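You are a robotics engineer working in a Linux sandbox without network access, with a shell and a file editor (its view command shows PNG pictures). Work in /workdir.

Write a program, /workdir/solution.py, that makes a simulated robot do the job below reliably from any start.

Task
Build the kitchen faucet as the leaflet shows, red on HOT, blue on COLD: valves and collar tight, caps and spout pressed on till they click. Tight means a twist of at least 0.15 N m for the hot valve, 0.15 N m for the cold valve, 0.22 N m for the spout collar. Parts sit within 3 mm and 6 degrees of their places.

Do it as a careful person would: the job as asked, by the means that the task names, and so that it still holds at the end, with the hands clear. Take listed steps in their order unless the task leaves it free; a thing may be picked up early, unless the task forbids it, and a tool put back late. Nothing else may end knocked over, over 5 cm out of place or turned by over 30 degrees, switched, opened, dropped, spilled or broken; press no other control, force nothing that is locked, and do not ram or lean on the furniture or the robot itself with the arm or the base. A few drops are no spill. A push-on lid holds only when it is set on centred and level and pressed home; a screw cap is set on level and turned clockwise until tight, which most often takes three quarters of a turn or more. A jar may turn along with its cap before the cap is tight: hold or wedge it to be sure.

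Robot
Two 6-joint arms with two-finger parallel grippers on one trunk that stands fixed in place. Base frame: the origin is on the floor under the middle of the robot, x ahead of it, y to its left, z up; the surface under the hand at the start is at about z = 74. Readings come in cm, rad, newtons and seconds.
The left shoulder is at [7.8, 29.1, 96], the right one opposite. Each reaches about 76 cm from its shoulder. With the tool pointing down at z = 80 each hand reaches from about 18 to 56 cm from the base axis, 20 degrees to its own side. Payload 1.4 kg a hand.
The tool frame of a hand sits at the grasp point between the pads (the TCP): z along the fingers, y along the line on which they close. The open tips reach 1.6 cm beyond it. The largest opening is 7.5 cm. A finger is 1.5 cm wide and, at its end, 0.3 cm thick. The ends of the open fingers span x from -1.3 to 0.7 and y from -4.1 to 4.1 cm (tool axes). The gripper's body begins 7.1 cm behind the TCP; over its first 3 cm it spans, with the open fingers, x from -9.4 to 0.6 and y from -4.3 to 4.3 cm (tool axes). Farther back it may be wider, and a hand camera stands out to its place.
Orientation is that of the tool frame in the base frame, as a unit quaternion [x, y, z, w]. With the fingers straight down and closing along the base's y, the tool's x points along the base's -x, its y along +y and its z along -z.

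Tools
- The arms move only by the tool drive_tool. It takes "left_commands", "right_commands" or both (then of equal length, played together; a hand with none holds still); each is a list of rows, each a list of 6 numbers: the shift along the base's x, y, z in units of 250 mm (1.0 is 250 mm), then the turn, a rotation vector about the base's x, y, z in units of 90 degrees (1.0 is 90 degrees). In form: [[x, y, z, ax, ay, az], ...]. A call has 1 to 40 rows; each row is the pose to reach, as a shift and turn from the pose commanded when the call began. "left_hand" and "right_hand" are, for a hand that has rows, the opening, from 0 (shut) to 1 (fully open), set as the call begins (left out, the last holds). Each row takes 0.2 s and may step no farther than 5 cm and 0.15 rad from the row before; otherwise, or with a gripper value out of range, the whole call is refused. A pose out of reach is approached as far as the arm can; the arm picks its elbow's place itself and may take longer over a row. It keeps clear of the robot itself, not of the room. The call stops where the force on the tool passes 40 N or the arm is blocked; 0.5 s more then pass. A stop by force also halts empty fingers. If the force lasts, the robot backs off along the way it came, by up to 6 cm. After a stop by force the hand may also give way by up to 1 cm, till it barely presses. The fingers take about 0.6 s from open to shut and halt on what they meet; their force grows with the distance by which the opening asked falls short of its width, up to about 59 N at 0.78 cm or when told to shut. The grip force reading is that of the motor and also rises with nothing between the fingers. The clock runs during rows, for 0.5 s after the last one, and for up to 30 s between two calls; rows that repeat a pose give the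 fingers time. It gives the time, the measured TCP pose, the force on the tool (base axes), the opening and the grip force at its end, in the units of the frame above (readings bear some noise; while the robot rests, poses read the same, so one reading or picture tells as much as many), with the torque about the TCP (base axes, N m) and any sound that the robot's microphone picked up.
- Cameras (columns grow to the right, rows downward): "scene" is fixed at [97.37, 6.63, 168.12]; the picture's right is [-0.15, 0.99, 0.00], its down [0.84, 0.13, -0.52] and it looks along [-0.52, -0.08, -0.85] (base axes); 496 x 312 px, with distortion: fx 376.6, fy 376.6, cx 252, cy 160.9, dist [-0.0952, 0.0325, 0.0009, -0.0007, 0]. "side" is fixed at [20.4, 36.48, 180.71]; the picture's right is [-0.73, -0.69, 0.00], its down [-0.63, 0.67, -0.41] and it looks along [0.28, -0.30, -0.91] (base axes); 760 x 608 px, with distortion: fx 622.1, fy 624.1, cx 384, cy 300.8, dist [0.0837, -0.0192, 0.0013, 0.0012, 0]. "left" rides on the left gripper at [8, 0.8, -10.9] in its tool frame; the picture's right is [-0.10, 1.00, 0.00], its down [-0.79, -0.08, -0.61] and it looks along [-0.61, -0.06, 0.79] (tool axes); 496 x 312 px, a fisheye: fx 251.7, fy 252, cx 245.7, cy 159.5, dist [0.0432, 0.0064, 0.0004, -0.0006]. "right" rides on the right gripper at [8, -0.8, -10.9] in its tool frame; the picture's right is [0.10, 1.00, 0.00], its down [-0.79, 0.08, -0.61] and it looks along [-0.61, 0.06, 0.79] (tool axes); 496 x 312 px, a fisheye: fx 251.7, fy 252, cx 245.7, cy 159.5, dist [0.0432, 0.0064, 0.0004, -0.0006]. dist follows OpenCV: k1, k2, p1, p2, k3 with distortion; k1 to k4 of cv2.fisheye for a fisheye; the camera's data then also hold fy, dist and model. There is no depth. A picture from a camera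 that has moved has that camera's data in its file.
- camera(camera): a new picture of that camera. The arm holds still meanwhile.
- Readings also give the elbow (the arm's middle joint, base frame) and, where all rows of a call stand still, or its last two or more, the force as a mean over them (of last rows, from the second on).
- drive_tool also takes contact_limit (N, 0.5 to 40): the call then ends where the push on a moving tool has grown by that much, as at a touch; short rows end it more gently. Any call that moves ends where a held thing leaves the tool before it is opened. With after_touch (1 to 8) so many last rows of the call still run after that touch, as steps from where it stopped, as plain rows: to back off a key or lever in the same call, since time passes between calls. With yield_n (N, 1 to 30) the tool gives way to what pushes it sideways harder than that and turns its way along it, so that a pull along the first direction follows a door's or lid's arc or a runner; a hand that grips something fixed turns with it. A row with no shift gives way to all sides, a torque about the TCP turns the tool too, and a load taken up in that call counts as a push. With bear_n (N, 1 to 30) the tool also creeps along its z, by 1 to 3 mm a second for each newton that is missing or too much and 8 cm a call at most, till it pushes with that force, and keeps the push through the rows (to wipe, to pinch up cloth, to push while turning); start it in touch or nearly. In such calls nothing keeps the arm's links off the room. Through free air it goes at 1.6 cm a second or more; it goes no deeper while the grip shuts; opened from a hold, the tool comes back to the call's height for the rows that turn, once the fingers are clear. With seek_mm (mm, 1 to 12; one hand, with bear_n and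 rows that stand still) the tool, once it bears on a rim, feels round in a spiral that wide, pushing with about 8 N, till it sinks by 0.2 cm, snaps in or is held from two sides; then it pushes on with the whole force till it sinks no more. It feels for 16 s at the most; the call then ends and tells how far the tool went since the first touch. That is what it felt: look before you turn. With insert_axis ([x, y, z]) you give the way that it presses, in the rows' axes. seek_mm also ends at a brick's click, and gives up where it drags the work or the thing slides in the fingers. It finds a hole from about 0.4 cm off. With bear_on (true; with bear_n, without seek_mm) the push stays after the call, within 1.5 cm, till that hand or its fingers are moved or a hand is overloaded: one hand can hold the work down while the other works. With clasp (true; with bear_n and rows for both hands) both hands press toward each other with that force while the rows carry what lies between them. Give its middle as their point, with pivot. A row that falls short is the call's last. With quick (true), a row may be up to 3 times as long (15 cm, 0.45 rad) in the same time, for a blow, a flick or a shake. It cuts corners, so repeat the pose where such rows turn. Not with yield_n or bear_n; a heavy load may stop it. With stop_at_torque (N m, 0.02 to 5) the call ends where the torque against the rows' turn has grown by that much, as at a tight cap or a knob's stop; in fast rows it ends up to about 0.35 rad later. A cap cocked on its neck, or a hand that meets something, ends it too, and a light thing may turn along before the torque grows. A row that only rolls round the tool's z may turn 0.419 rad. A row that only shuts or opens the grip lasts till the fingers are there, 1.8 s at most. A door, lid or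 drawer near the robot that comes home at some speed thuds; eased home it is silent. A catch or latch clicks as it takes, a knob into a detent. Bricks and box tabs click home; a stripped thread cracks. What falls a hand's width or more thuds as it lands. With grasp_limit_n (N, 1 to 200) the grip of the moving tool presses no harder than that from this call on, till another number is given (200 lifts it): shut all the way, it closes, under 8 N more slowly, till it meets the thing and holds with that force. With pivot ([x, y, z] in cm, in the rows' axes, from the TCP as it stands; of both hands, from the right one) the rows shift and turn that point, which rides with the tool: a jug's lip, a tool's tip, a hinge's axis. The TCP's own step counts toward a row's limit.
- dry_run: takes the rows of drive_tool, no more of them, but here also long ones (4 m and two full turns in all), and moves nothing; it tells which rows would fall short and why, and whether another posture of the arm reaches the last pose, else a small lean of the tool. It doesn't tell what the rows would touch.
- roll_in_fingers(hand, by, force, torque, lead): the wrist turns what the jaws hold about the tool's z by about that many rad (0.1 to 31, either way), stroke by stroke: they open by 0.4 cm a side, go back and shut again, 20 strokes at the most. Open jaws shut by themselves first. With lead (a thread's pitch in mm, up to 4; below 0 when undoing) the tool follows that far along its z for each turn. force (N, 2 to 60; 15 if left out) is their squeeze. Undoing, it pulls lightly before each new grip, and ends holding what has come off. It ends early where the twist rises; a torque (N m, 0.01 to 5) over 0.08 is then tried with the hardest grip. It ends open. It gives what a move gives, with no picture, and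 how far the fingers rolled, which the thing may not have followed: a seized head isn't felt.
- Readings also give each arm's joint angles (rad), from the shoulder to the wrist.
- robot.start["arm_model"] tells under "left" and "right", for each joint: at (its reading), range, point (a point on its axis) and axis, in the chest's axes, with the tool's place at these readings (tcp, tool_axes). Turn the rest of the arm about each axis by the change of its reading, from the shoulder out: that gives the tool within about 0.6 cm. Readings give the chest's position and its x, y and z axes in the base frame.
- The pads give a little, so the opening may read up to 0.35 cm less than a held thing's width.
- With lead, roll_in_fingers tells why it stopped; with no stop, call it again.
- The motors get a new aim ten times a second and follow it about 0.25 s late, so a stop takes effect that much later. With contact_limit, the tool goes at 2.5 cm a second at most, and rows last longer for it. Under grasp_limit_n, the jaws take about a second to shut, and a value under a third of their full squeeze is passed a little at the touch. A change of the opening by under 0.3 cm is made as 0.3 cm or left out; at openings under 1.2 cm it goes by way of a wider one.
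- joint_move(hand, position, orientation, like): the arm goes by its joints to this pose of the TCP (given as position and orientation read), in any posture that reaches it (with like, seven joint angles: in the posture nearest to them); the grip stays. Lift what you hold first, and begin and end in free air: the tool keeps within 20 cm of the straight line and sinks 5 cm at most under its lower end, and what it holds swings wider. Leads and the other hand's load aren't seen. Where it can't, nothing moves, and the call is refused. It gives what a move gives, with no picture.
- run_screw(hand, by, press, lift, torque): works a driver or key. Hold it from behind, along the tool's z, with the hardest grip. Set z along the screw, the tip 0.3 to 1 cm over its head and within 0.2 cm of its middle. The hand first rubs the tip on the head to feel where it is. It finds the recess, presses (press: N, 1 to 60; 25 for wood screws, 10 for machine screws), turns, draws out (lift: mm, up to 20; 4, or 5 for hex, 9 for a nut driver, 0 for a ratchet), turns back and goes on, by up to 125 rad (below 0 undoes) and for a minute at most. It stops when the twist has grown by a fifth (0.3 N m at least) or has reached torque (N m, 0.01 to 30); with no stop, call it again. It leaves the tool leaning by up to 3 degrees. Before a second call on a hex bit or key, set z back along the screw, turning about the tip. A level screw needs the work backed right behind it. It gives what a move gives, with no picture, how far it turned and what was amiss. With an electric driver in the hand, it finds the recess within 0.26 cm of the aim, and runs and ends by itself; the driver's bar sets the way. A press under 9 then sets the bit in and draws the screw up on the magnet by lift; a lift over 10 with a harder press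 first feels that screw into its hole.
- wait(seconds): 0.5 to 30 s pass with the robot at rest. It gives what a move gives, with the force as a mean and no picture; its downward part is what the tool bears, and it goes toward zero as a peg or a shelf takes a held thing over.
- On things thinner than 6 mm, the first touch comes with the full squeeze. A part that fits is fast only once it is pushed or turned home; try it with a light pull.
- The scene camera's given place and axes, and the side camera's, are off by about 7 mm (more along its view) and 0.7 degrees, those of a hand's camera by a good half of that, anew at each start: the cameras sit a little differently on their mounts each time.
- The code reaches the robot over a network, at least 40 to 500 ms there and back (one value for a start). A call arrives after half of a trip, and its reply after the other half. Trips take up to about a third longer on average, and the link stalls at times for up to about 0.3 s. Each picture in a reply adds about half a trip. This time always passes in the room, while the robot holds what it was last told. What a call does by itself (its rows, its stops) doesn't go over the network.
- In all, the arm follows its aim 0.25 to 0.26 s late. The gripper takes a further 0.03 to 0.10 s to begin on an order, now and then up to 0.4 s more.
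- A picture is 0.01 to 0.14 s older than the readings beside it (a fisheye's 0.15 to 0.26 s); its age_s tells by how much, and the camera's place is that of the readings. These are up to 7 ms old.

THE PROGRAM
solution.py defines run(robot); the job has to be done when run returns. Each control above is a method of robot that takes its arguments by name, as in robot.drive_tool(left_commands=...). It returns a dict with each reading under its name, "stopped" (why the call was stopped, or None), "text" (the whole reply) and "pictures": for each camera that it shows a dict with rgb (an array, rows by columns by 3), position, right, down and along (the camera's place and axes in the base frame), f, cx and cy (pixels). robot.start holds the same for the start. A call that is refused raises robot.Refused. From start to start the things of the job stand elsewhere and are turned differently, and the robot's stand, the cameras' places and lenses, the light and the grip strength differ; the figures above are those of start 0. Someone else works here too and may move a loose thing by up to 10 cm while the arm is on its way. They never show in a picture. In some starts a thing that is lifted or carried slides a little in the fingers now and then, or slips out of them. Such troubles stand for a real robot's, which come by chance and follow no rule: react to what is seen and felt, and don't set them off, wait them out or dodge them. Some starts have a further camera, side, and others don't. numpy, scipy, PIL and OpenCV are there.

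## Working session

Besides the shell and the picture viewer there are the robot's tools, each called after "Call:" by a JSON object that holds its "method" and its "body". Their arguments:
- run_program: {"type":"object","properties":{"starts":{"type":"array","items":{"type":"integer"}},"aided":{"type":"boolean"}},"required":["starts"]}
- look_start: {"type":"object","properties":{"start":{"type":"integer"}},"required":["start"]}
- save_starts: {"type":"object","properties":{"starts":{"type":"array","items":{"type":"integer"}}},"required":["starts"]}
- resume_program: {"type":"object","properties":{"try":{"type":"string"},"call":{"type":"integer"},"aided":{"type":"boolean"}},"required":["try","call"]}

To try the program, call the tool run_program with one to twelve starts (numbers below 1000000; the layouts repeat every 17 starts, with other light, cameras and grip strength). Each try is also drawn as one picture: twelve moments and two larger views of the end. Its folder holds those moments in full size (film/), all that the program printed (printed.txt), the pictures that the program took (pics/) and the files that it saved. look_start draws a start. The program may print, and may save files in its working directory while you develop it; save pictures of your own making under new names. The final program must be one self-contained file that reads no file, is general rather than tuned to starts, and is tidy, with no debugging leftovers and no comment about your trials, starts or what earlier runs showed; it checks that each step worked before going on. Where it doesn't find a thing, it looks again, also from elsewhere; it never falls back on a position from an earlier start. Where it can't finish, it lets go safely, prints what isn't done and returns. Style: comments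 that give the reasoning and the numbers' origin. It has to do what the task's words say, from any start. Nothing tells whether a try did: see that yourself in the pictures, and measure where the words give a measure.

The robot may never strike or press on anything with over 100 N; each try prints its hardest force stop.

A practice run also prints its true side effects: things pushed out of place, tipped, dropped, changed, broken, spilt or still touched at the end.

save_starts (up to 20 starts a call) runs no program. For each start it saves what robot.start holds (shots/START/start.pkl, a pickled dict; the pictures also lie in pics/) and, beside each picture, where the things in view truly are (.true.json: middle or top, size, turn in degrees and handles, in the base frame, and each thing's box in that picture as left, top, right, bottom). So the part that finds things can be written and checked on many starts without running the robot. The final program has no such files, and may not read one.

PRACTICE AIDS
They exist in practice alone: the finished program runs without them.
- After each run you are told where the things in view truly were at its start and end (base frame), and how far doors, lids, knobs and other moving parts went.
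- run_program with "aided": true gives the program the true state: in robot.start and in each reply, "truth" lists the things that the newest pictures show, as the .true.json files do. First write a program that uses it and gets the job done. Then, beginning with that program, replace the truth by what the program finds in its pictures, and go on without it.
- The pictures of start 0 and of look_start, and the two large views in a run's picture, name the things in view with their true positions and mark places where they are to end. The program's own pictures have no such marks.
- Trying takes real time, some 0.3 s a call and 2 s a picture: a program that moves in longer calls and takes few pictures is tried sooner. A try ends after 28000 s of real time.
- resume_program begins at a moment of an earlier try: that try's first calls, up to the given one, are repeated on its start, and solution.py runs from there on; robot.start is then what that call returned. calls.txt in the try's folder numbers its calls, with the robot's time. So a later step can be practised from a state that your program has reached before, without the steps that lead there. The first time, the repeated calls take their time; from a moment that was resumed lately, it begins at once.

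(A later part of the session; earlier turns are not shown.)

```bash
cd /workdir; cat src/65_grips.py src/75_hands.py
```

```text
# ------------------------------------------------------------------ ways to hold the parts

PAD = np.array([0.05, 0.0, 0.7])     # the point between the pads that is brought onto a part
TILT_STEP = math.radians(7.5)
TILTS = TILT_STEP * np.arange(-24, 24)


class Grip:
    """A place on a part for the pads, which close along its y on that width. Only a grip that
    builds is steady enough to put the part in; the others serve to move it on the table.
    tilts (rad) is the range in which the tool may lean, if the part's shape doesn't tell that,
    and offer is how the part is held off line as it goes in."""

    def __init__(self, place, width, cost=0.0, builds=True, tilts=None, offer=np.eye(4)):
        self.place, self.width, self.cost, self.builds, self.tilts, self.offer = place, width, cost, builds, tilts, offer
        self.opening = min(width + 2.0, FULL_OPENING)
        self.tools = place @ pointing(0, TILTS) @ shift(*-PAD)

    def holds(self, opening):
        """Whether shut fingers with this opening have the part as meant; the pads give a little."""
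        return max(self.width - 0.75, EMPTY) < opening < self.width + 0.5


class Handling:
    """A kind's outline as an obstacle, its grips, and how many turns of it are alike to the hand."""

    def __init__(self, kind, grips, alike=24, solids=None):
        radii, heights = np.hypot(*kind.body[:, :2].T), kind.body[:, 2]
        self.kind, self.grips = kind, grips
        self.solids = solids or [drum(np.eye(4), radii.max() + 0.1, 0, heights.max() + 0.1)]
        self.spins = spin(Z, np.arange(alike) * 2 * math.pi / alike)
        self.points = kind.body[np.unique(np.round(kind.body / 0.5), axis=0, return_index=True)[1]]
        # Let go at under half the lean at which it would topple, a standing part rocks back.
        self.lean = min(0.45 * math.atan2(radii[heights < 0.2].max(), heights.mean()), 3 * TILT_STEP)
        self.barred = {grip: self.barred_tilts(grip) for grip in grips}

    def barred_tilts(self, grip):
        """The tilts at which the shutting hand would meet a thicker piece of the part first."""
        if grip.tilts is not None:
            return (TILTS < grip.tilts[0]) | (TILTS > grip.tilts[1])
        return np.array([Fingers(grip.width + 0.3, tool).contains(self.points).any() for tool in grip.tools])

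    def clear_way(self, tool):
        """How far a hand at this pose, in the part's frame, has to draw back to be clear of the part."""
        x, y, z = carry(inverse(tool), self.points).T
        return np.clip(TIP + 2.0 - z[(np.abs(y) < 4.5) & (x > -6) & (x < 2)].min(), 4.0, 9.0)


def end_to_end(length, cost):
    return Grip(shift(z=length / 2) @ spin(X, math.pi / 2), length, cost, builds=False)


def on_arc(angle, turn):
    """A grip on the spout's arc, angle from its top toward the outlet. The farther it is from
    the foot, the more the push that seats the spout twists it in the fingers."""
    lever = ARC_RADIUS * (1 + math.sin(angle))
    return Grip(shift(-lever, 0, ARC_HEIGHT + ARC_RADIUS * math.cos(angle)) @ spin(Z, turn), 1.8, (lever / 9) ** 2)


def by_wall(side, builds):
    """The soft seal only stays round if it is pinched by its wall, with one fingertip in its hole.
    It is offered to its post with its free side low and a little beyond, to hook in behind that.
    A hand that leans far reaches farther, but can't do this."""
    return Grip(shift(0, 1.385 * side, 1.1), 0.63, builds=builds, tilts=(-0.01, 0.55) if builds else (0.55, 0.95),
                offer=shift(y=-0.25 * side) @ spin(X, 0.18 * side))


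def valve_handling(kind):
    return Handling(kind, [Grip(shift(z=5.1), 0.7), Grip(shift(z=1.55), 2.9, 0.7, builds=False), end_to_end(6.7, 2.5)],
                    solids=[drum(np.eye(4), 1.5, 0, 3.7), drum(np.eye(4), 0.7, 3.7, 6.7)])


def cap_handling(kind):
    """A cap is put on held high, or the fingertips would land on the handle before it clicks."""
    return Handling(kind, [Grip(shift(z=1.35), 1.94), Grip(shift(z=0.5), 1.94, 0.5, builds=False)])


HANDLING = {each.kind: each for each in [
    Handling(WASHER, [Grip(shift(z=2.25), 0.54), Grip(shift(z=0.5), 1.84, 1.0, builds=False)]),
    valve_handling(HOT_VALVE), valve_handling(COLD_VALVE),
    Handling(SHROUD, [Grip(shift(z=2.3), 4.2)]),
    # A handle is held by two opposite balls; in a tight place, by the nearest one alone.
    Handling(HANDLE, [Grip(shift(z=0.8), 6.0)] + [Grip(shift(-2.58, 0, 0.8) @ spin(Z, turn), 1.24, 1.5, builds=False, tilts=(0.0, 1.1))
                                                  for turn in (-0.35, 0.0, 0.35)], alike=4),
    cap_handling(HOT_CAP), cap_handling(COLD_CAP),
    Handling(SEAL, [by_wall(side, builds) for builds in (True, False) for side in (-1, 1)]),
    Handling(COLLAR, [Grip(shift(z=3.3), 3.3), end_to_end(4.8, 1.5)]),
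    Handling(SPOUT, [on_arc(angle, 0) for angle in (-0.6, -0.15, 0.35, 0.8)] + [on_arc(-0.6, math.pi)]
             + [Grip(shift(z=6.5) @ spin(Z, turn), 1.8, 1.5) for turn in (-math.pi / 2, math.pi / 2)], alike=1,
             solids=[drum(np.eye(4), 1.1, 0, 13), block(shift(-ARC_RADIUS), 6.4, 0.9, 13, 17.1),
                     drum(shift(-2 * ARC_RADIUS), 1.1, 8.7, 13)])]}


def solids_of(things):
    return [solid for thing in things for solid in placed(thing.pose, HANDLING[thing.shape].solids)]


def upright(pose):
    return abs(pose[2, 2]) > 0.8


# ------------------------------------------------------------------ choosing a way

class Move:
    """A part's way from one place to the next: the tool's poses where it takes it and lets go,
    and the pose in which it then rests, which is None if that is its place in the faucet."""

    def __init__(self, cost=np.inf, arm=None, grip=None, pick=None, put=None, rest=None):
        self.cost, self.arm, self.grip, self.pick, self.put, self.rest = cost, arm, grip, pick, put, rest


class Planner:
    """Finds the next move that brings a part nearer to its goal.

    Where no grip suits both its place and the goal, the part is set down on the way: standing
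    if that can be done, else lying but better turned. solids[arm] is what an arm must keep
    clear of, and shunned are tool poses at which something went wrong before."""

    RESTAGING = 1.5      # the cost of setting a part down and taking it anew

    def __init__(self, kind, scene, solids, shunned):
        self.kind, self.handling, self.scene, self.solids, self.shunned = kind, HANDLING[kind], scene, solids, shunned
        self.ways = [(arm, grip) for arm in solids for grip in self.handling.grips]

    def reaches(self, arm, grip, pose, wanted, askews=(0.0,), lift=3.0, on_ground=True):
        """For each wanted tilt of the grip: the least cost of having the hand on a part at this
        pose, and the tool's pose for it. A lying part may be taken askew; it swivels as the fingers shut."""
        tools = pose @ self.handling.spins[:, None] @ (grip.tools if on_ground else grip.offer @ grip.tools)
        pads = carry(tools, [PAD])[..., 0, :]
        askew = np.reshape(askews, (-1, 1, 1))
        tools = shift(*np.moveaxis(pads, -1, 0)) @ spin(Z, askew) @ shift(*np.moveaxis(-pads, -1, 0)) @ tools
        costs = 3 * askew ** 2 + 4 * tools[..., 2, 1] ** 2
        able = wanted & (tools[..., 2, 2] < -0.35) & (np.abs(tools[..., 2, 1]) < 0.6)
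        able[able] = arm.room(tools[able]) > 0.04
        some = tools[able]
        if on_ground:       # the fingertips stay 2 mm over it, so the pads may have to go higher on the part
            tips = carry(some, hand_shape(arm.side, grip.opening)[0][:, :3])
            rise = np.maximum((self.scene.ground(tips) + 0.2 - tips[..., 2]).max(-1, initial=0), 0)
            tools[able] = some = raised(some, rise)
            costs[able] += np.where(rise < 1.0, 3 * rise ** 2, np.inf)
        way = np.array([some, backed(some, 2.5), backed(some, 5.0), raised(some, lift)])
        costs[able] += np.array([1, 0.5, 0.3, 0.3]) @ strain(arm, way, grip.opening, self.solids[arm])
        costs[able] += 0.15 * solve_joints(arm.side, some)[0][:, 5] ** 2      # other things alike, the wrist stays straight
        for bad in self.shunned:
            costs[able] += 3 * np.exp(-(angle_between(bad, some) / 0.4) ** 2 - ((place_of(some) - place_of(bad)) ** 2).sum(1) / 9)
        if len(askews) > 1:
            able &= costs < 12
            local = inverse(tools[able]) @ pose
            able[able] = ~np.any([Fingers(grip.opening - 0.4, shift(z=-back)).contains(carry(local, self.handling.points)).any(-1)
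                                  for back in (0, 1.5, 3)], axis=0)
        costs = np.where(able, costs, np.inf).reshape(-1, len(TILTS))
        best = costs.argmin(0), np.arange(len(TILTS))
        return costs[best], tools.reshape(-1, len(TILTS), 4, 4)[best]

    def builds(self, goal, lift):
        """For each arm, grip and tilt, the move's end that puts the part in at the goal."""
        ends = {}
        for arm, grip in self.ways:
            costs, tools = self.reaches(arm, grip, goal, ~self.handling.barred[grip] & grip.builds, lift=lift, on_ground=False)
            # With the fingers nearly upright the push goes straight through the grip. Leaning
            # backward, the hand sees the part end-on and stands in the other one's view.
            costs = costs + 2 * (TILTS - 0.15) ** 2 + 8 * np.minimum(TILTS, 0) ** 2
            ends[arm, grip] = [Move(cost, put=tool) for cost, tool in zip(costs, tools)]
        return ends

    def best(self, pose, ends, askews=(0.0,)):
        """The cheapest move that begins with the part at this pose and has one of these ends."""
        moves = [Move()]
        for arm, grip in self.ways:
            onward = np.array([end.cost for end in ends[arm, grip]])
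            costs, tools = self.reaches(arm, grip, pose, np.isfinite(onward), askews)
            k = np.argmin(costs + onward)
            end = ends[arm, grip][k]
            moves.append(Move(costs[k] + onward[k] + grip.cost, arm, grip, tools[k], end.put, end.rest))
        return min(moves, key=lambda move: move.cost)

    def widened(self, ends, rests, keep=True):
        """The ends that leave the part at one of the rests for a further move, and the given ones if kept."""
        wider = {way: [move if keep else Move() for move in moves] for way, moves in ends.items()}
        for rest in rests:
            onward = self.best(rest, ends).cost + self.RESTAGING
            most = int((self.handling.lean if upright(rest) else 3 * TILT_STEP) / TILT_STEP + 0.1)
            for arm, grip in self.ways if onward < 20 else []:
                free = ~self.handling.barred[grip]
                costs, tools = self.reaches(arm, grip, rest, free)
                # Held at a neighbouring tilt, the part is let go leaning and drops into its rest.
                for k, lean in itertools.product(np.flatnonzero(costs < 20), range(-most, most + 1)):
                    held, cost = (k + lean) % len(TILTS), onward + costs[k] + 0.4 * lean ** 2
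                    if free[held] and cost < wider[arm, grip][held].cost:
                        wider[arm, grip][held] = Move(cost, put=tools[k], rest=rest)
        return wider

    def plan(self, pose, goal, lift, spots, for_later=False):
        """The first move of the best way to the goal; for later, that one has to end on the table."""
        askews = (0.0,) if upright(pose) else np.radians([0, 15, -15, 30, -30])
        standing = [shift(*spot) for spot in spots if self.kind is not SPOUT]
        lying = [shift(*spot) @ spin(Z, yaw) @ rest for spot in spots[:4] for yaw in np.arange(8) * math.pi / 4
                 for rest in self.kind.rests if not upright(rest)]
        ends = self.builds(goal, lift)
        if for_later:
            return self.best(pose, self.widened(ends, standing, keep=False), askews)
        for rests, good_enough in (([], 2.5), (standing, 7.0), (lying, np.inf)):
            ends = self.widened(ends, rests)
            move = self.best(pose, ends, askews)
            if move.cost < good_enough:
                break
        return move


def free_spots(scene, solids, count=9):
    """Places on the table, well apart, that have room round them and are handy for an arm or both."""
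    places = carry(scene.faucet.pose, [(x, y, TABLE) for x in np.arange(-22, 20, 1.5) for y in np.arange(-42, 43, 1.5)])
    room = np.min([solid.gap(places + 1.0 * UP) for solid in solids], axis=0)
    spans = np.linalg.norm(places[:, None, :2] - [arm_base(side)[:2] for side in SIDES.values()], axis=-1)
    worth = np.minimum(room, 8) - 0.15 * np.abs(spans.min(1) - 34) - 0.1 * np.maximum(spans.max(1) - 45, 0).clip(0, 15)
    worth -= 0.25 * np.maximum(14 - scene.to_edge(places), 0)
    worth[(room < 4) | (places[:, 0] < 22)] = -np.inf
    spots = []
    while len(spots) < count and worth.max() > -np.inf:
        spots.append(places[worth.argmax()])
        worth[np.linalg.norm(places - spots[-1], axis=1) < 7] = -np.inf
    return spots


# ------------------------------------------------------------------ taking and putting

class Hands(Crew):
    """Takes parts, sets them down and feels for what they meet."""

    def __init__(self, robot):
        super().__init__(robot)
        self.shunned = []        # tool poses at which a part couldn't be taken

    def approach(self, arm, goal):
        """Move gently to the goal; tells whether the hand got there without meeting anything."""
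        for _ in range(5):       # friction can feign a touch, so go on while there is headway
            before = place_of(arm.pose)
            if arm.drive(goal, step=1.0, contact_limit=8) or distance(before, place_of(arm.pose)) < 0.15:
                break
        if distance(place_of(arm.pose), place_of(goal)) < 0.8 and arm.settle(goal, 0.1):
            return True
        self.relax(arm)
        return False

    def sink(self, arm, depth, push, steer=lambda: np.zeros(3), done=lambda: False):
        """Lower the hand in steps of 2 mm by depth, or till it stalls and pushes with that force.
        Tells whether it got that deep freely. steer() gives the sideways error to take out on the way."""
        heights, free = [arm.pose[2, 3]], []
        for _ in range(int(depth / 0.2 + push) + 8):
            left = depth - (heights[0] - heights[-1])
            stalled = len(heights) > 2 and heights[-3] - heights[-1] < 0.2
            force = arm.reading("force")[2] - min(np.median(free or [8.0]), 8.0)
            if left < 0.05 or done() or force > (push if stalled else push + 12):
                return left < 0.05 and force < push / 2
            self.insist(arm.nudge(0.6 * steer() - np.clip(left, 0.12, 0.2) * UP, rest=1))
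            heights.append(arm.pose[2, 3])
            # While the hand keeps up with its steps, the force that is read is only the joints' friction.
            if len(free) < 2 or heights[-2] - heights[-1] > 0.12 and len(free) < 4:
                free.append(arm.reading("force")[2])
        return False

    def press(self, arm, push):
        """Push down till something clicks, with about that force at most. The soft arm would
        swerve and tilt under the load and jam the part, so that is taken out at each step."""
        start, clicks = arm.pose, self.rig.clicks
        for _ in range(45):
            way, about = place_of(start) - place_of(arm.pose), rotvec_between(arm.pose, start)
            if self.rig.clicks > clicks or arm.reading("force")[2] > push or way[2] > 1.2:
                break
            self.insist(arm.nudge(0.7 * beyond(way * [1, 1, 0], 0.08) - 0.15 * UP, 0.7 * beyond(about, 0.007), rest=1))

    def relax(self, arm):
        """Take the push off: the soft joints would spring as the fingers open."""
        self.insist(arm.drive(arm.pose))

    def take(self, move, part, pictures):
        """Pick the loose part up. The pictures are close ones of the same arm."""
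        arm, grip, kind = move.arm, move.grip, part.shape
        back = HANDLING[kind].clear_way(inverse(part.pose) @ move.pick)
        self.shunned.append(move.pick)      # unless it turns out well
        self.go(arm, backed(move.pick, back), opening=grip.opening)

        # A last look shows whether it is still there, and from where it counts most.
        last = self.look(arm)
        seen = self.scene.rested(part.located(pictures[-2:] + [last], spread_of(0.25, (0.02, 0.02, 0.06)), self.scene.hiding()))
        if any(fit.picture is last and fit.count > 25 and fit.support < 0.4 * kind.usual for fit in seen.fits):
            raise Setback(f"the {kind.name} doesn't show where it should")
        tool = seen.pose @ inverse(part.pose) @ move.pick
        flat = np.ptp(carry(seen.pose, kind.body)[:, 2]) < 0.9
        if not self.approach(arm, raised(tool, 0.4 * flat)):
            self.withdraw(arm, back)
            raise Setback(f"the fingers met something on their way to the {kind.name}")
        if flat:     # a flat thing is only caught with the fingertips right on the ground
            self.sink(arm, 1.2, 2.5, steer=lambda: (place_of(tool) - place_of(arm.pose)) * [1, 1, 0])
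            self.relax(arm)
        arm.hold_still(6, opening=0.0)
        if not grip.holds(arm.width):
            self.let_go(arm, grip.opening, back)
            raise Setback(f"the fingers didn't catch the {kind.name}")
        self.shunned.pop()
        self.scene.loose.remove(part)
        pose = inverse(arm.pose) @ seen.pose
        if kind.period:      # of its like turns, the one that has the grip's place at the pads
            pose = min(pose @ spin(Z, np.arange(0, 6.2, kind.period)), key=lambda pose: distance(carry(pose, place_of(grip.place)), PAD))
        elif abs(pose[1, 2]) < 0.7:      # a round part is taken to lie with its y along the hand's
            pose = pose @ spin(Z, heading(pose[1]) - math.pi / 2)
        arm.held, arm.grip = Thing(kind, centred(pose, grip)), grip
        pops = len(self.rig.pops)
        self.insist(arm.nudge((3.0 + 1.0 * (kind is SPOUT)) * UP, step=1.0))
        del self.rig.pops[pops:]      # it may have come off a place where it was half clipped on

    def withdraw(self, arm, way):
        """Draw the fingers back along their length, and a little upward."""
        self.insist(arm.drive(raised(backed(arm.pose, way), 0.6), step=1.5))

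    def let_go(self, arm, opening, way):
        self.relax(arm)
        arm.hold_still(2, opening=opening)
        arm.held = None
        if arm.width < opening - 0.6:      # they have run into something, and would wedge against it
            arm.hold_still(1, opening=max(arm.width - 0.3, 0.0))
        self.withdraw(arm, way)

    def set_down(self, arm, put, rest=None):
        """Leave the held part on the table, with the tool at about this pose, to be taken anew.

        Unless it is known in which rest it will end, it is looked for afterwards."""
        kind, opening = arm.held.shape, min(arm.width + 2.0, FULL_OPENING)
        lowest = carry(put @ arm.held.pose, kind.body)[:, 2].min() - 0.05
        above = raised(put, TABLE + 0.9 - lowest)
        self.go(arm, raised(above, 2.5))
        self.approach(arm, above)
        self.sink(arm, 2.0, 3.0)
        part, way = arm.holding(), HANDLING[kind].clear_way(inverse(arm.held.pose))
        if rest is not None:
            part.pose = turned_like(shift(*(part.middle - carry(rest, kind.middle))[:2]) @ rest, part.pose, 0.0)
        self.relax(arm)
        (self.scene.lost if rest is None else self.scene.loose).append(part)
        self.let_go(arm, opening, way)

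    def lay_aside(self, arm):
        """Set the held part down on a free spot; it is tipped only as far as the hand needs to reach the table."""
        spots, puts, costs = free_spots(self.scene, self.things()), [], []
        for tip in (0.0, -0.35, 0.35, -0.7, 0.7):
            tool = arm.pose @ spin(Y, tip)
            part = Thing(arm.held.shape, tool @ arm.held.pose)
            lowest = min(carry(part.pose, part.shape.body)[:, 2].min(), lowest_tip(arm.side, arm.width + 2.0, tool) - 0.2)
            for spot, yaw in itertools.product(spots, np.radians(np.arange(-180, 180, 20))):
                puts.append(shift(*spot) @ spin(Z, yaw) @ shift(*-part.middle[:2], -lowest) @ tool)
                costs.append(6 * abs(tip))
        puts = np.array(puts)
        self.park(self.other(arm))
        costs += strain(arm, np.array([puts, raised(puts, 3.5), backed(puts, 5.0)]), FULL_OPENING, self.solids(arm)).sum(0)
        costs += 0.03 * np.linalg.norm(place_of(puts) - place_of(arm.pose), axis=1) + 0.2 * angle_between(puts, arm.pose)
        self.set_down(arm, puts[costs.argmin()])


def centred(pose, grip):
    """A part's pose in the tool frame once the shutting fingers have centred it and, if it lay askew, squared it."""
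    pad = carry(pose, place_of(grip.place))
    axis = pose[:3, 2] if abs(pose[1, 2]) < 0.7 else pose[:3, 2] * np.sign(pose[1, 2])
    square = unit(axis * ([1, 0, 1] if abs(pose[1, 2]) < 0.7 else [0, 1, 0]))
    return frame(pad * [1, 0, 1], np.cross(axis, square)) @ shift(*-pad) @ pose
```

```bash
cd /workdir; cat src/80_fit_in.py
```

```text
# ------------------------------------------------------------------ the leaflet's steps

class Step:
    """One step of the leaflet. The heights are those of the part's foot: where it first can meet
    what it goes onto, below which it is surely on, where it is let go, and where it ends. side
    is 1 for HOT, -1 for COLD. A part that clicks takes a push (N); one that screws, a twist (N m)."""

    def __init__(self, kind, side, entry, inside, release, seated, push=0.0, twist=0.0):
        self.kind, self.side, self.push, self.twist = kind, side, push, twist
        self.entry, self.inside, self.release, self.seated = entry, inside, release, seated
        self.rests_at = release if twist else seated      # once it is let go
        self.name = {1: "hot ", 0: "", -1: "cold "}[side] + kind.name.split()[-1]
        # The handles have to stand square and the spout to face the front; the others may have any turn.
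        self.period = kind.period if kind in (HANDLE, SPOUT) else 0.0


STEPS = (
    # The fingers can't open inside of the seat, so the washer falls its last 6 mm.
    [Step(WASHER, side, SEAT_TOP, 79.85, 79.4, 78.8) for side in (1, -1)]
    # A valve goes over the washer's stem, and its thread then draws it in by 5 mm.
    + [Step(kind, side, 81.6, 80.6, 80.0, 79.5, twist=0.15) for kind, side in ((HOT_VALVE, 1), (COLD_VALVE, -1))]
    + [Step(SHROUD, side, 81.9, 79.1, DECK_TOP, DECK_TOP) for side in (1, -1)]
    + [Step(HANDLE, side, 86.2, 84.1, 83.6, 83.6) for side in (1, -1)]
    + [Step(kind, side, 86.2, 85.75, 85.25, 85.25, push=16) for kind, side in ((HOT_CAP, 1), (COLD_CAP, -1))]
    # The finger in the seal doesn't pass over the post, so the seal is let go at its top.
    + [Step(SEAL, 0, POST_TOP + 0.2, 81.0, 80.8, DECK_TOP), Step(COLLAR, 0, POST_TOP, 79.9, 79.4, 78.9, twist=0.22),
       Step(SPOUT, 0, 83.7, 82.4, 81.5, 81.5, push=27)])


def next_try(misses):
    """Where to try a part next, off the measured middle of its place: the likeliest spot that no miss rules out."""
    spots = np.array([(x, y, 0) for x in np.arange(-10, 11) for y in np.arange(-10, 11)]) * 0.05
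    odds = np.exp(-0.5 * (spots ** 2).sum(1) / 0.17 ** 2)
    for miss in misses:
        odds *= 1 - 0.9 * np.exp(-0.5 * ((spots - miss) ** 2).sum(1) / 0.1 ** 2)
    return spots[odds.argmax()]


class Fitter(Hands):
    """Puts held parts into their places, and screws them tight."""

    def goal(self, step, height):
        return self.scene.front() @ shift(0, step.side * SEAT_Y, height)

    def approach_height(self, step):
        """From this height of its foot on, a part is well clear of what stands in its place."""
        tops = [solid.pose[2, 3] + solid.half[2] for solid in solids_of(self.scene.built)
                if over([solid], place_of(self.goal(step, 0))[None])[0]]
        return max(tops + [step.entry]) + 2.3

    def over_goal(self, arm, step, height):
        """The tool pose that has the held part in line with its place, its foot at this height."""
        return turned_like(self.goal(step, height), arm.holding().pose, step.period) @ arm.grip.offer @ inverse(arm.held.pose)

    def sideways(self, arm, step):
        """How far the held part's foot is off the axis of its place."""
        return (place_of(arm.holding().pose @ inverse(arm.grip.offer)) - place_of(self.goal(step, 0))) * [1, 1, 0]

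    # -------------------------------------------------------------- measuring at the faucet

    def anchored(self, picture, step, others, whole=None):
        """The picture with its place taken from the faucet in it, which is surer than the arm's readings."""
        fit = Fit(whole or self.scene.whole(), picture, shift(*place_of(self.goal(step, step.entry))), spread_of(0.25, 0.01), others)
        if fit.support > 0.3 and fit.count > 40:
            picture.put(self.scene.faucet.pose @ inverse(fit.pose) @ picture.pose, 0.03)
        return picture

    def post_watcher(self, arm, step, unlike=()):
        """Bring the other hand to where it sees the place of the arm's part from the side, if it can.

        A part swings about the line on which the fingers close, so it shows best along that."""
        watcher, put = self.other(arm), self.over_goal(arm, step, step.release)
        points = carry(self.goal(step, step.entry), [(x, y, z) for x in (-0.7, 0.7) for y in (-0.7, 0.7) for z in (0.1, 1.2)])
        azimuth = wrap(heading(put[:, 1]) - heading(points[0] - arm_base(watcher.side)), math.pi)
        hands = [arm.pose, put, raised(backed(put, HANDLING[step.kind].clear_way(inverse(arm.held.pose))), 0.6)]
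        pose, cost = self.viewpoint_for(watcher, points, 1.0, 21.0, azimuth, unlike,
                                        hiding=[Fingers(arm.width, self.over_goal(arm, step, step.entry + 0.6))],
                                        solids=[solid for hand in hands for solid in arm_solids(arm, hand)])
        if cost < 12:
            with contextlib.suppress(Setback):
                self.go(watcher, pose, opening=FULL_OPENING)

    def measure(self, arm, step, may_have_slid=False, twice=False):
        """See where the held part is: from its own hand and from the other, which may take two views."""
        pictures = [self.look(arm), self.look(self.other(arm))]
        if twice:
            self.post_watcher(arm, step, pictures[1:])
            pictures.append(self.look(self.other(arm)))
        held, fingers = arm.holding(), Fingers(arm.width, arm.pose)
        pictures = [self.anchored(picture, step, [held, fingers]) for picture in pictures]
        # The fingers fix it along their y; across that it may have slid or swung.
        pivot, others = arm.pose @ shift(*PAD), [self.scene.whole(), fingers]
        seen = held.located(pictures, spread_of((0.2, 0.15, 0.2), (0.012, 0.025, 0.02)), others, pivot)
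        if may_have_slid:
            swing = 0.2 if step.kind.size > 1.4 else 0.04      # a cap is too small to show its lean
            for slide in [(0, 0, 0), (0, 0, 0.9), (0.8, 0, 0.4), (-0.8, 0, 0.4), (0, 0, -0.9)]:
                slid = Thing(step.kind, arm.pose @ shift(*slide) @ arm.held.pose).located(
                    pictures, spread_of((0.5, 0.15, 0.5), (0.03, swing, 0.1)), others, pivot)
                seen = slid if slid.support > 1.12 * seen.support else seen
                if seen.support > 0.6 * step.kind.usual:
                    break
        if seen.support < 0.35 * step.kind.usual:
            raise Setback(f"the {step.kind.name} can't be made out in the hand")
        if step.kind is SPOUT:      # its own hand only sees the arc, which says little about the foot
            seen = Thing(SPIGOT, seen.pose).located(pictures[1:], spread_of(0.4, 0.02), others)
        arm.held = Thing(step.kind, inverse(arm.pose) @ seen.pose)
        return distance(place_of(seen.pose), place_of(held.pose)) + 3 * angle_between(seen.pose, turned_like(held.pose, seen.pose, step.period))

    # -------------------------------------------------------------- putting in

    def line_up(self, arm, step, twice):
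        """Bring the held part to just over its place, measuring till that changes nothing much."""
        self.measure(arm, step, may_have_slid=True, twice=twice)
        for _ in range(3):
            self.insist(arm.drive([self.over_goal(arm, step, height) for height in (arm.holding().pose[2, 3], step.entry + 0.6)], step=0.8))
            if self.measure(arm, step, twice=twice) < 0.25:
                break

    def insert(self, arm, step, put):
        """Lower the held part into its place, and press it home if it has to click."""
        self.go(arm, raised(put, self.approach_height(step) - step.release))
        self.post_watcher(arm, step)
        misses = []
        while len(misses) < 12:
            if len(misses) % 3 == 0:
                self.line_up(arm, step, twice=bool(misses) or step.kind is SPOUT)
            aim, clicks, entered = next_try(misses), self.rig.clicks, []
            arm.settle(shift(*aim) @ self.over_goal(arm, step, step.entry + 0.6))

            def steer():     # once it has entered, the part is guided by what it goes onto
                if arm.holding().pose[2, 3] < step.entry - 0.1:
                    return np.zeros(3)
                entered.append(self.sideways(arm, step))
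                return aim - entered[-1]

            def clicked():
                return self.rig.clicks > clicks

            depth = arm.holding().pose[2, 3] - step.release + 0.7 * (step.kind is not WASHER)
            if step.kind is WASHER:
                depth = min(depth, lowest_tip(arm.side, arm.width, arm.pose) - SEAT_TOP - 0.3)
            freely = self.sink(arm, depth, 4.0, steer, clicked)
            if step.push and not clicked() and arm.holding().pose[2, 3] < step.inside + 0.1 + 0.04 * len(misses):
                self.press(arm, step.push)
            beside = step.push and np.linalg.norm(self.sideways(arm, step)) > 0.25      # the push has made it slide off
            if clicked() or arm.holding().pose[2, 3] < (step.entry - 0.2 if freely else step.inside) and not beside:
                return
            misses.append(entered[-1] if entered else aim)
            self.relax(arm)
            self.insist(arm.nudge((step.entry + 0.7 - arm.holding().pose[2, 3]) * UP, step=0.5))
        self.insist(arm.nudge((self.approach_height(step) - step.entry) * UP, step=1.0))
        raise Setback(f"the {step.name} doesn't go in")

    def slip_on(self, arm):
        """Draw the seal's pinched side out over the post's edge, till its free side bears on the post."""
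        outward = unit(arm.pose[:3, 1] * [1, 1, 0]) * np.sign(arm.grip.place[1, 3])
        self.relax(arm)
        arm.settle(shift(*(0.55 * outward + 0.1 * UP)) @ arm.pose, 0.1)

    def hangs_on_post(self, step, part):
        return step.kind is SEAL and part.shape is SEAL and distance(part.middle, place_of(self.goal(step, 79.6))) < 1.5

    def ease_down(self, step, seal):
        """Free a seal that hangs cocked on its post: one fingertip wipes its high side off the
        top, then both push it down, astride the post. Returns the arm that has done it."""
        high, opening = -unit(seal.pose[:3, 2] * [1, 1, 0]), 2.4
        azimuths, tilts = np.meshgrid(np.radians(np.arange(-180, 180, 10)), np.arange(0, 0.8, 0.08))
        tools = self.goal(step, POST_TOP + 0.25) @ pointing(azimuths.ravel(), tilts.ravel()) @ shift(-0.55, 0, -TIP)
        costs = np.array([strain(arm, raised(tools, 1.0), opening, self.solids(arm, other_parked=True))
                          + strain(arm, np.array([raised(tools, -1.5), raised(tools, 4.0)]), opening, []).sum(0)
                          + 3 * tilts.ravel() ** 2 - 6 * (tools[:, :3, 1] @ high) ** 2 for arm in self.arms])
        which, k = np.unravel_index(costs.argmin(), costs.shape)
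        arm, astride = self.arms[which], tools[k]
        # The wiping finger starts over the ring's hole, which lies the farther out the steeper it hangs.
        top = (carry(seal.pose, SEAL.middle) - place_of(self.goal(step, 0))) @ high + 1.385 * seal.pose[2, 2]
        start = astride @ shift(y=min(top - 2.7, -1.5) * np.sign(astride[:3, 1] @ high))
        self.park(self.other(arm))
        self.go(arm, raised(start, 3.0), opening=opening)
        self.approach(arm, start)
        if not self.approach(arm, astride):      # the ring gives no farther, so the finger steps over it
            self.insist(arm.drive([shift(*-0.2 * high) @ arm.pose, raised(arm.pose, 1.2), raised(astride, 1.2)], step=0.6))
            arm.settle(raised(astride, 0.9))
        self.sink(arm, arm.pose[2, 3] - astride[2, 3] + 1.8, 8.0, lambda: (place_of(astride) - place_of(arm.pose)) * [1, 1, 0])
        self.insist(arm.drive([arm.pose, raised(astride, 1.0), raised(astride, 4.0)], step=1.0))
        arm.hold_still(1, opening=FULL_OPENING)
        return arm

    def perches(self, step, pose):
        """Where a part may be that has been let go over its place, turned like pose, or in any way if that is None."""
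        if step.kind is SEAL:      # it may hang on the post's edge, leaning any way, a little or steeply
            return [self.goal(step, 80.0) @ spin(Z, yaw) @ shift(out) @ spin(Y, lean) @ shift(*-SEAL.middle)
                    for out, lean, count in ((0.1, 0.45, 6), (0.7, 0.95, 12)) for yaw in np.arange(count) * 2 * math.pi / count]
        if pose is not None:
            return [pose, raised(pose, step.entry - pose[2, 3])]
        return [self.goal(step, height) @ spin(Z, yaw) for height in (step.release, step.entry) for yaw in step.kind.yaws(np.eye(4))[::2]]

    def check(self, arm, step, pose=None):
        """Look at the place of this step, over which the arm has just let go of a part at this pose,
        if one is given. Returns the part as it is seen, and whether it sits in its place."""
        goal = Thing(step.kind, self.goal(step, step.rests_at))
        goal.pose = turned_like(goal.pose, goal.pose if pose is None else pose, step.period)
        in_place, guesses = Thing(WASHER_STEM if step.kind is WASHER else step.kind, goal.pose), self.perches(step, pose)
        for close in (False, True)[pose is None:]:
            if close:
                self.unseen = solids_of([goal] + [Thing(step.kind, guess) for guess in guesses])
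                pictures, others = self.try_looks(arm, [(goal.middle, 0.5, 17 + step.kind.size, {"azimuth": a}) for a in (-0.6, 0.6)]), []
                self.unseen = []
            else:
                pictures, others = [self.look(arm), self.look(self.other(arm))], [Fingers(arm.width, arm.pose)]
            pictures = [self.anchored(picture, step, others + [goal]) for picture in pictures]
            others = others + [self.scene.whole()]
            seated = in_place.located(pictures, spread_of(0.1, 0.03), others)
            astray = max((Thing(step.kind, guess).located(pictures, spread_of(0.4, 0.15), others) for guess in guesses),
                         key=lambda part: part.support)
            seen = astray if astray.support > 1.2 * seated.support else seated
            seen.rating = seen.support / step.kind.usual
            # The task allows 3 mm and 6 degrees.
            askew = angle_between(seen.pose, turned_like(goal.pose, seen.pose, step.period))
            off = distance(place_of(seen.pose), place_of(goal.pose)) if step.kind is SPOUT else distance(seen.middle, goal.middle)
            if seen.rating > 0.5 and off < 0.35 and askew < (0.09 if step.kind is HANDLE else 0.2):
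                return seen, True
        return seen, False

    def square_up(self, step, spout):
        """Swivel the spout till its outlet faces the front within 1.3 degrees, which is 2.5 mm there."""
        goal, grip = self.goal(step, step.seated), on_arc(0.8, 0)
        planner = Planner(SPOUT, self.scene, {}, [])
        self.scene.built.remove(spout)
        planner.solids = {arm: self.solids(arm, other_parked=True) for arm in self.arms}
        whole = self.scene.whole()
        self.scene.built.append(spout)
        ways = [(cost + 2 * (tilt - 0.15) ** 2, arm, tool) for arm in self.arms
                for tilt, cost, tool in zip(TILTS, *planner.reaches(arm, grip, goal, np.abs(TILTS - 0.4) < 0.5))]
        cost, arm, tool = min(ways, key=lambda way: way[0])
        held, aim = inverse(goal) @ tool, 0.0
        for tried in range(5):
            # From above, the line of its arc shows against the faucet's edges.
            pictures = []
            for _ in range(2):
                pictures += self.try_looks(arm, [(carry(goal, (-4, 0, 6)), 0.1, 27.0, {"unlike": pictures})])
            seen = Thing(SPOUT, spout.pose).located([self.anchored(picture, step, [], whole) for picture in pictures],
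                                                    spread_of(0.15, (0.01, 0.01, 0.05)), [whole], goal @ shift(z=15))
            askew = heading((inverse(goal) @ seen.pose)[:, 0])
            spout.pose = goal @ spin(Z, askew)
            if abs(askew) < 0.022 or tried == 4 or cost > 10 or seen.support < 0.5 * SPOUT.usual:
                return
            aim -= 0.7 * askew * (tried > 0)      # what is left after a turn is the arm's own error
            self.go(arm, backed(spout.pose @ held, 5.0), opening=grip.opening)
            if self.approach(arm, spout.pose @ held):
                arm.hold_still(1, opening=0.0)
                arm.settle(goal @ spin(Z, aim) @ held)
            self.let_go(arm, grip.opening, 5.0)

    # -------------------------------------------------------------- screwing

    def strokes(self, centre, opening):
        """The arm, the tool's tilt, and the first azimuth and the sweep of the longest stroke that is clear."""
        best = (-np.inf,)
        azimuths, tilts = np.radians(np.arange(-180, 181, 10)), np.arange(0.1, 0.95, 0.08)
        for arm in self.arms:
            tools = centre @ pointing(azimuths[None], tilts[:, None] + 0 * azimuths) @ shift(*-PAD)
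            costs = (strain(arm, tools, opening, self.solids(arm, other_parked=True))
                     + strain(arm, raised(tools, -0.4), opening, []) + strain(arm, raised(tools, 7), opening, []))
            for (k, tilt), sixths in itertools.product(enumerate(tilts), (1, 2, 3)):
                worst = np.lib.stride_tricks.sliding_window_view(costs[k], 6 * sixths + 1).max(1)
                worth = 0.6 * sixths - worst.min() - 3 * (tilt - 0.26) ** 2
                if worth > best[0]:
                    best = worth, arm, tilt, azimuths[worst.argmin() + 6 * sixths], sixths * math.pi / 3
        if best[0] < -10:
            raise Setback("there is no room for the hand to turn")
        return best[1:]

    def screw(self, step, part):
        """Turn the part clockwise, stroke by stroke, till it takes well over the twist that is asked."""
        height, width = (81.8, 2.9) if step.kind is not COLLAR else (82.4, 3.3)
        centre, opening = self.goal(step, height), width + 1.5
        arm, tilt, first, sweep = self.strokes(centre, opening)

        def tools(start, end, press=0.0):
            azimuths = np.linspace(start, end, 2 + int(abs(end - start) / 0.11))[1:]
            return raised(centre, -press) @ pointing(azimuths, tilt) @ shift(*-PAD)

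        def azimuth():
            return first + wrap(heading((inverse(centre) @ arm.pose)[:, 1]) - math.pi / 2 - first + sweep / 2) - sweep / 2

        self.park(self.other(arm))
        start = tools(first, first)[-1]
        self.go(arm, raised(start, 7.0), opening=opening)
        turned, idle, tight = 0.0, [], False
        there = self.approach(arm, start)
        while there and not tight and turned < 5 * 2 * math.pi:        # three turns are usual
            arm.hold_still(1, opening=0.0)
            there = width - 0.7 < arm.width < width + 0.4
            for _ in range(12 * there):
                # The thread only takes under a light push, which the soft joints give for 3.5 mm.
                if arm.drive(tools(azimuth(), first - sweep, 0.35), stop_at_torque=0.35):
                    idle.append(arm.reading("ft_torque")[2])
                    break
                tight = self.holds_twist(arm, centre, np.median(idle or [0.1]) + step.twist + 0.2)
                if tight or azimuth() < first - sweep + 0.05:
                    break
            turned += first - azimuth()
            part.pose = self.goal(step, step.seated if tight else step.release) @ spin(Z, azimuth() + math.pi / 2)
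            self.relax(arm)
            arm.hold_still(1, opening=opening)
            if there and not tight:
                self.insist(arm.drive(tools(azimuth(), first), turn=0.14))
                arm.settle(start, 0.12)
        self.insist(arm.nudge(7.0 * UP))
        if not tight:
            raise Setback(f"the {step.name} doesn't get tight")

    def holds_twist(self, arm, centre, twist):
        """Turn on by small steps; tells whether the twist then rises to this and stays."""
        twists = []
        for _ in range(8):
            self.insist(arm.drive(centre @ spin(Z, -0.04) @ inverse(centre) @ arm.to_true(arm.aim), rest=3))
            twists.append(arm.reading("ft_torque")[2])
            if len(twists) > 1 and min(twists[-2:]) > twist:
                return True
            if len(twists) > 2 and twists[-1] < twists[-3] + 0.1 and twists[-1] < twist:
                break
        return False
```

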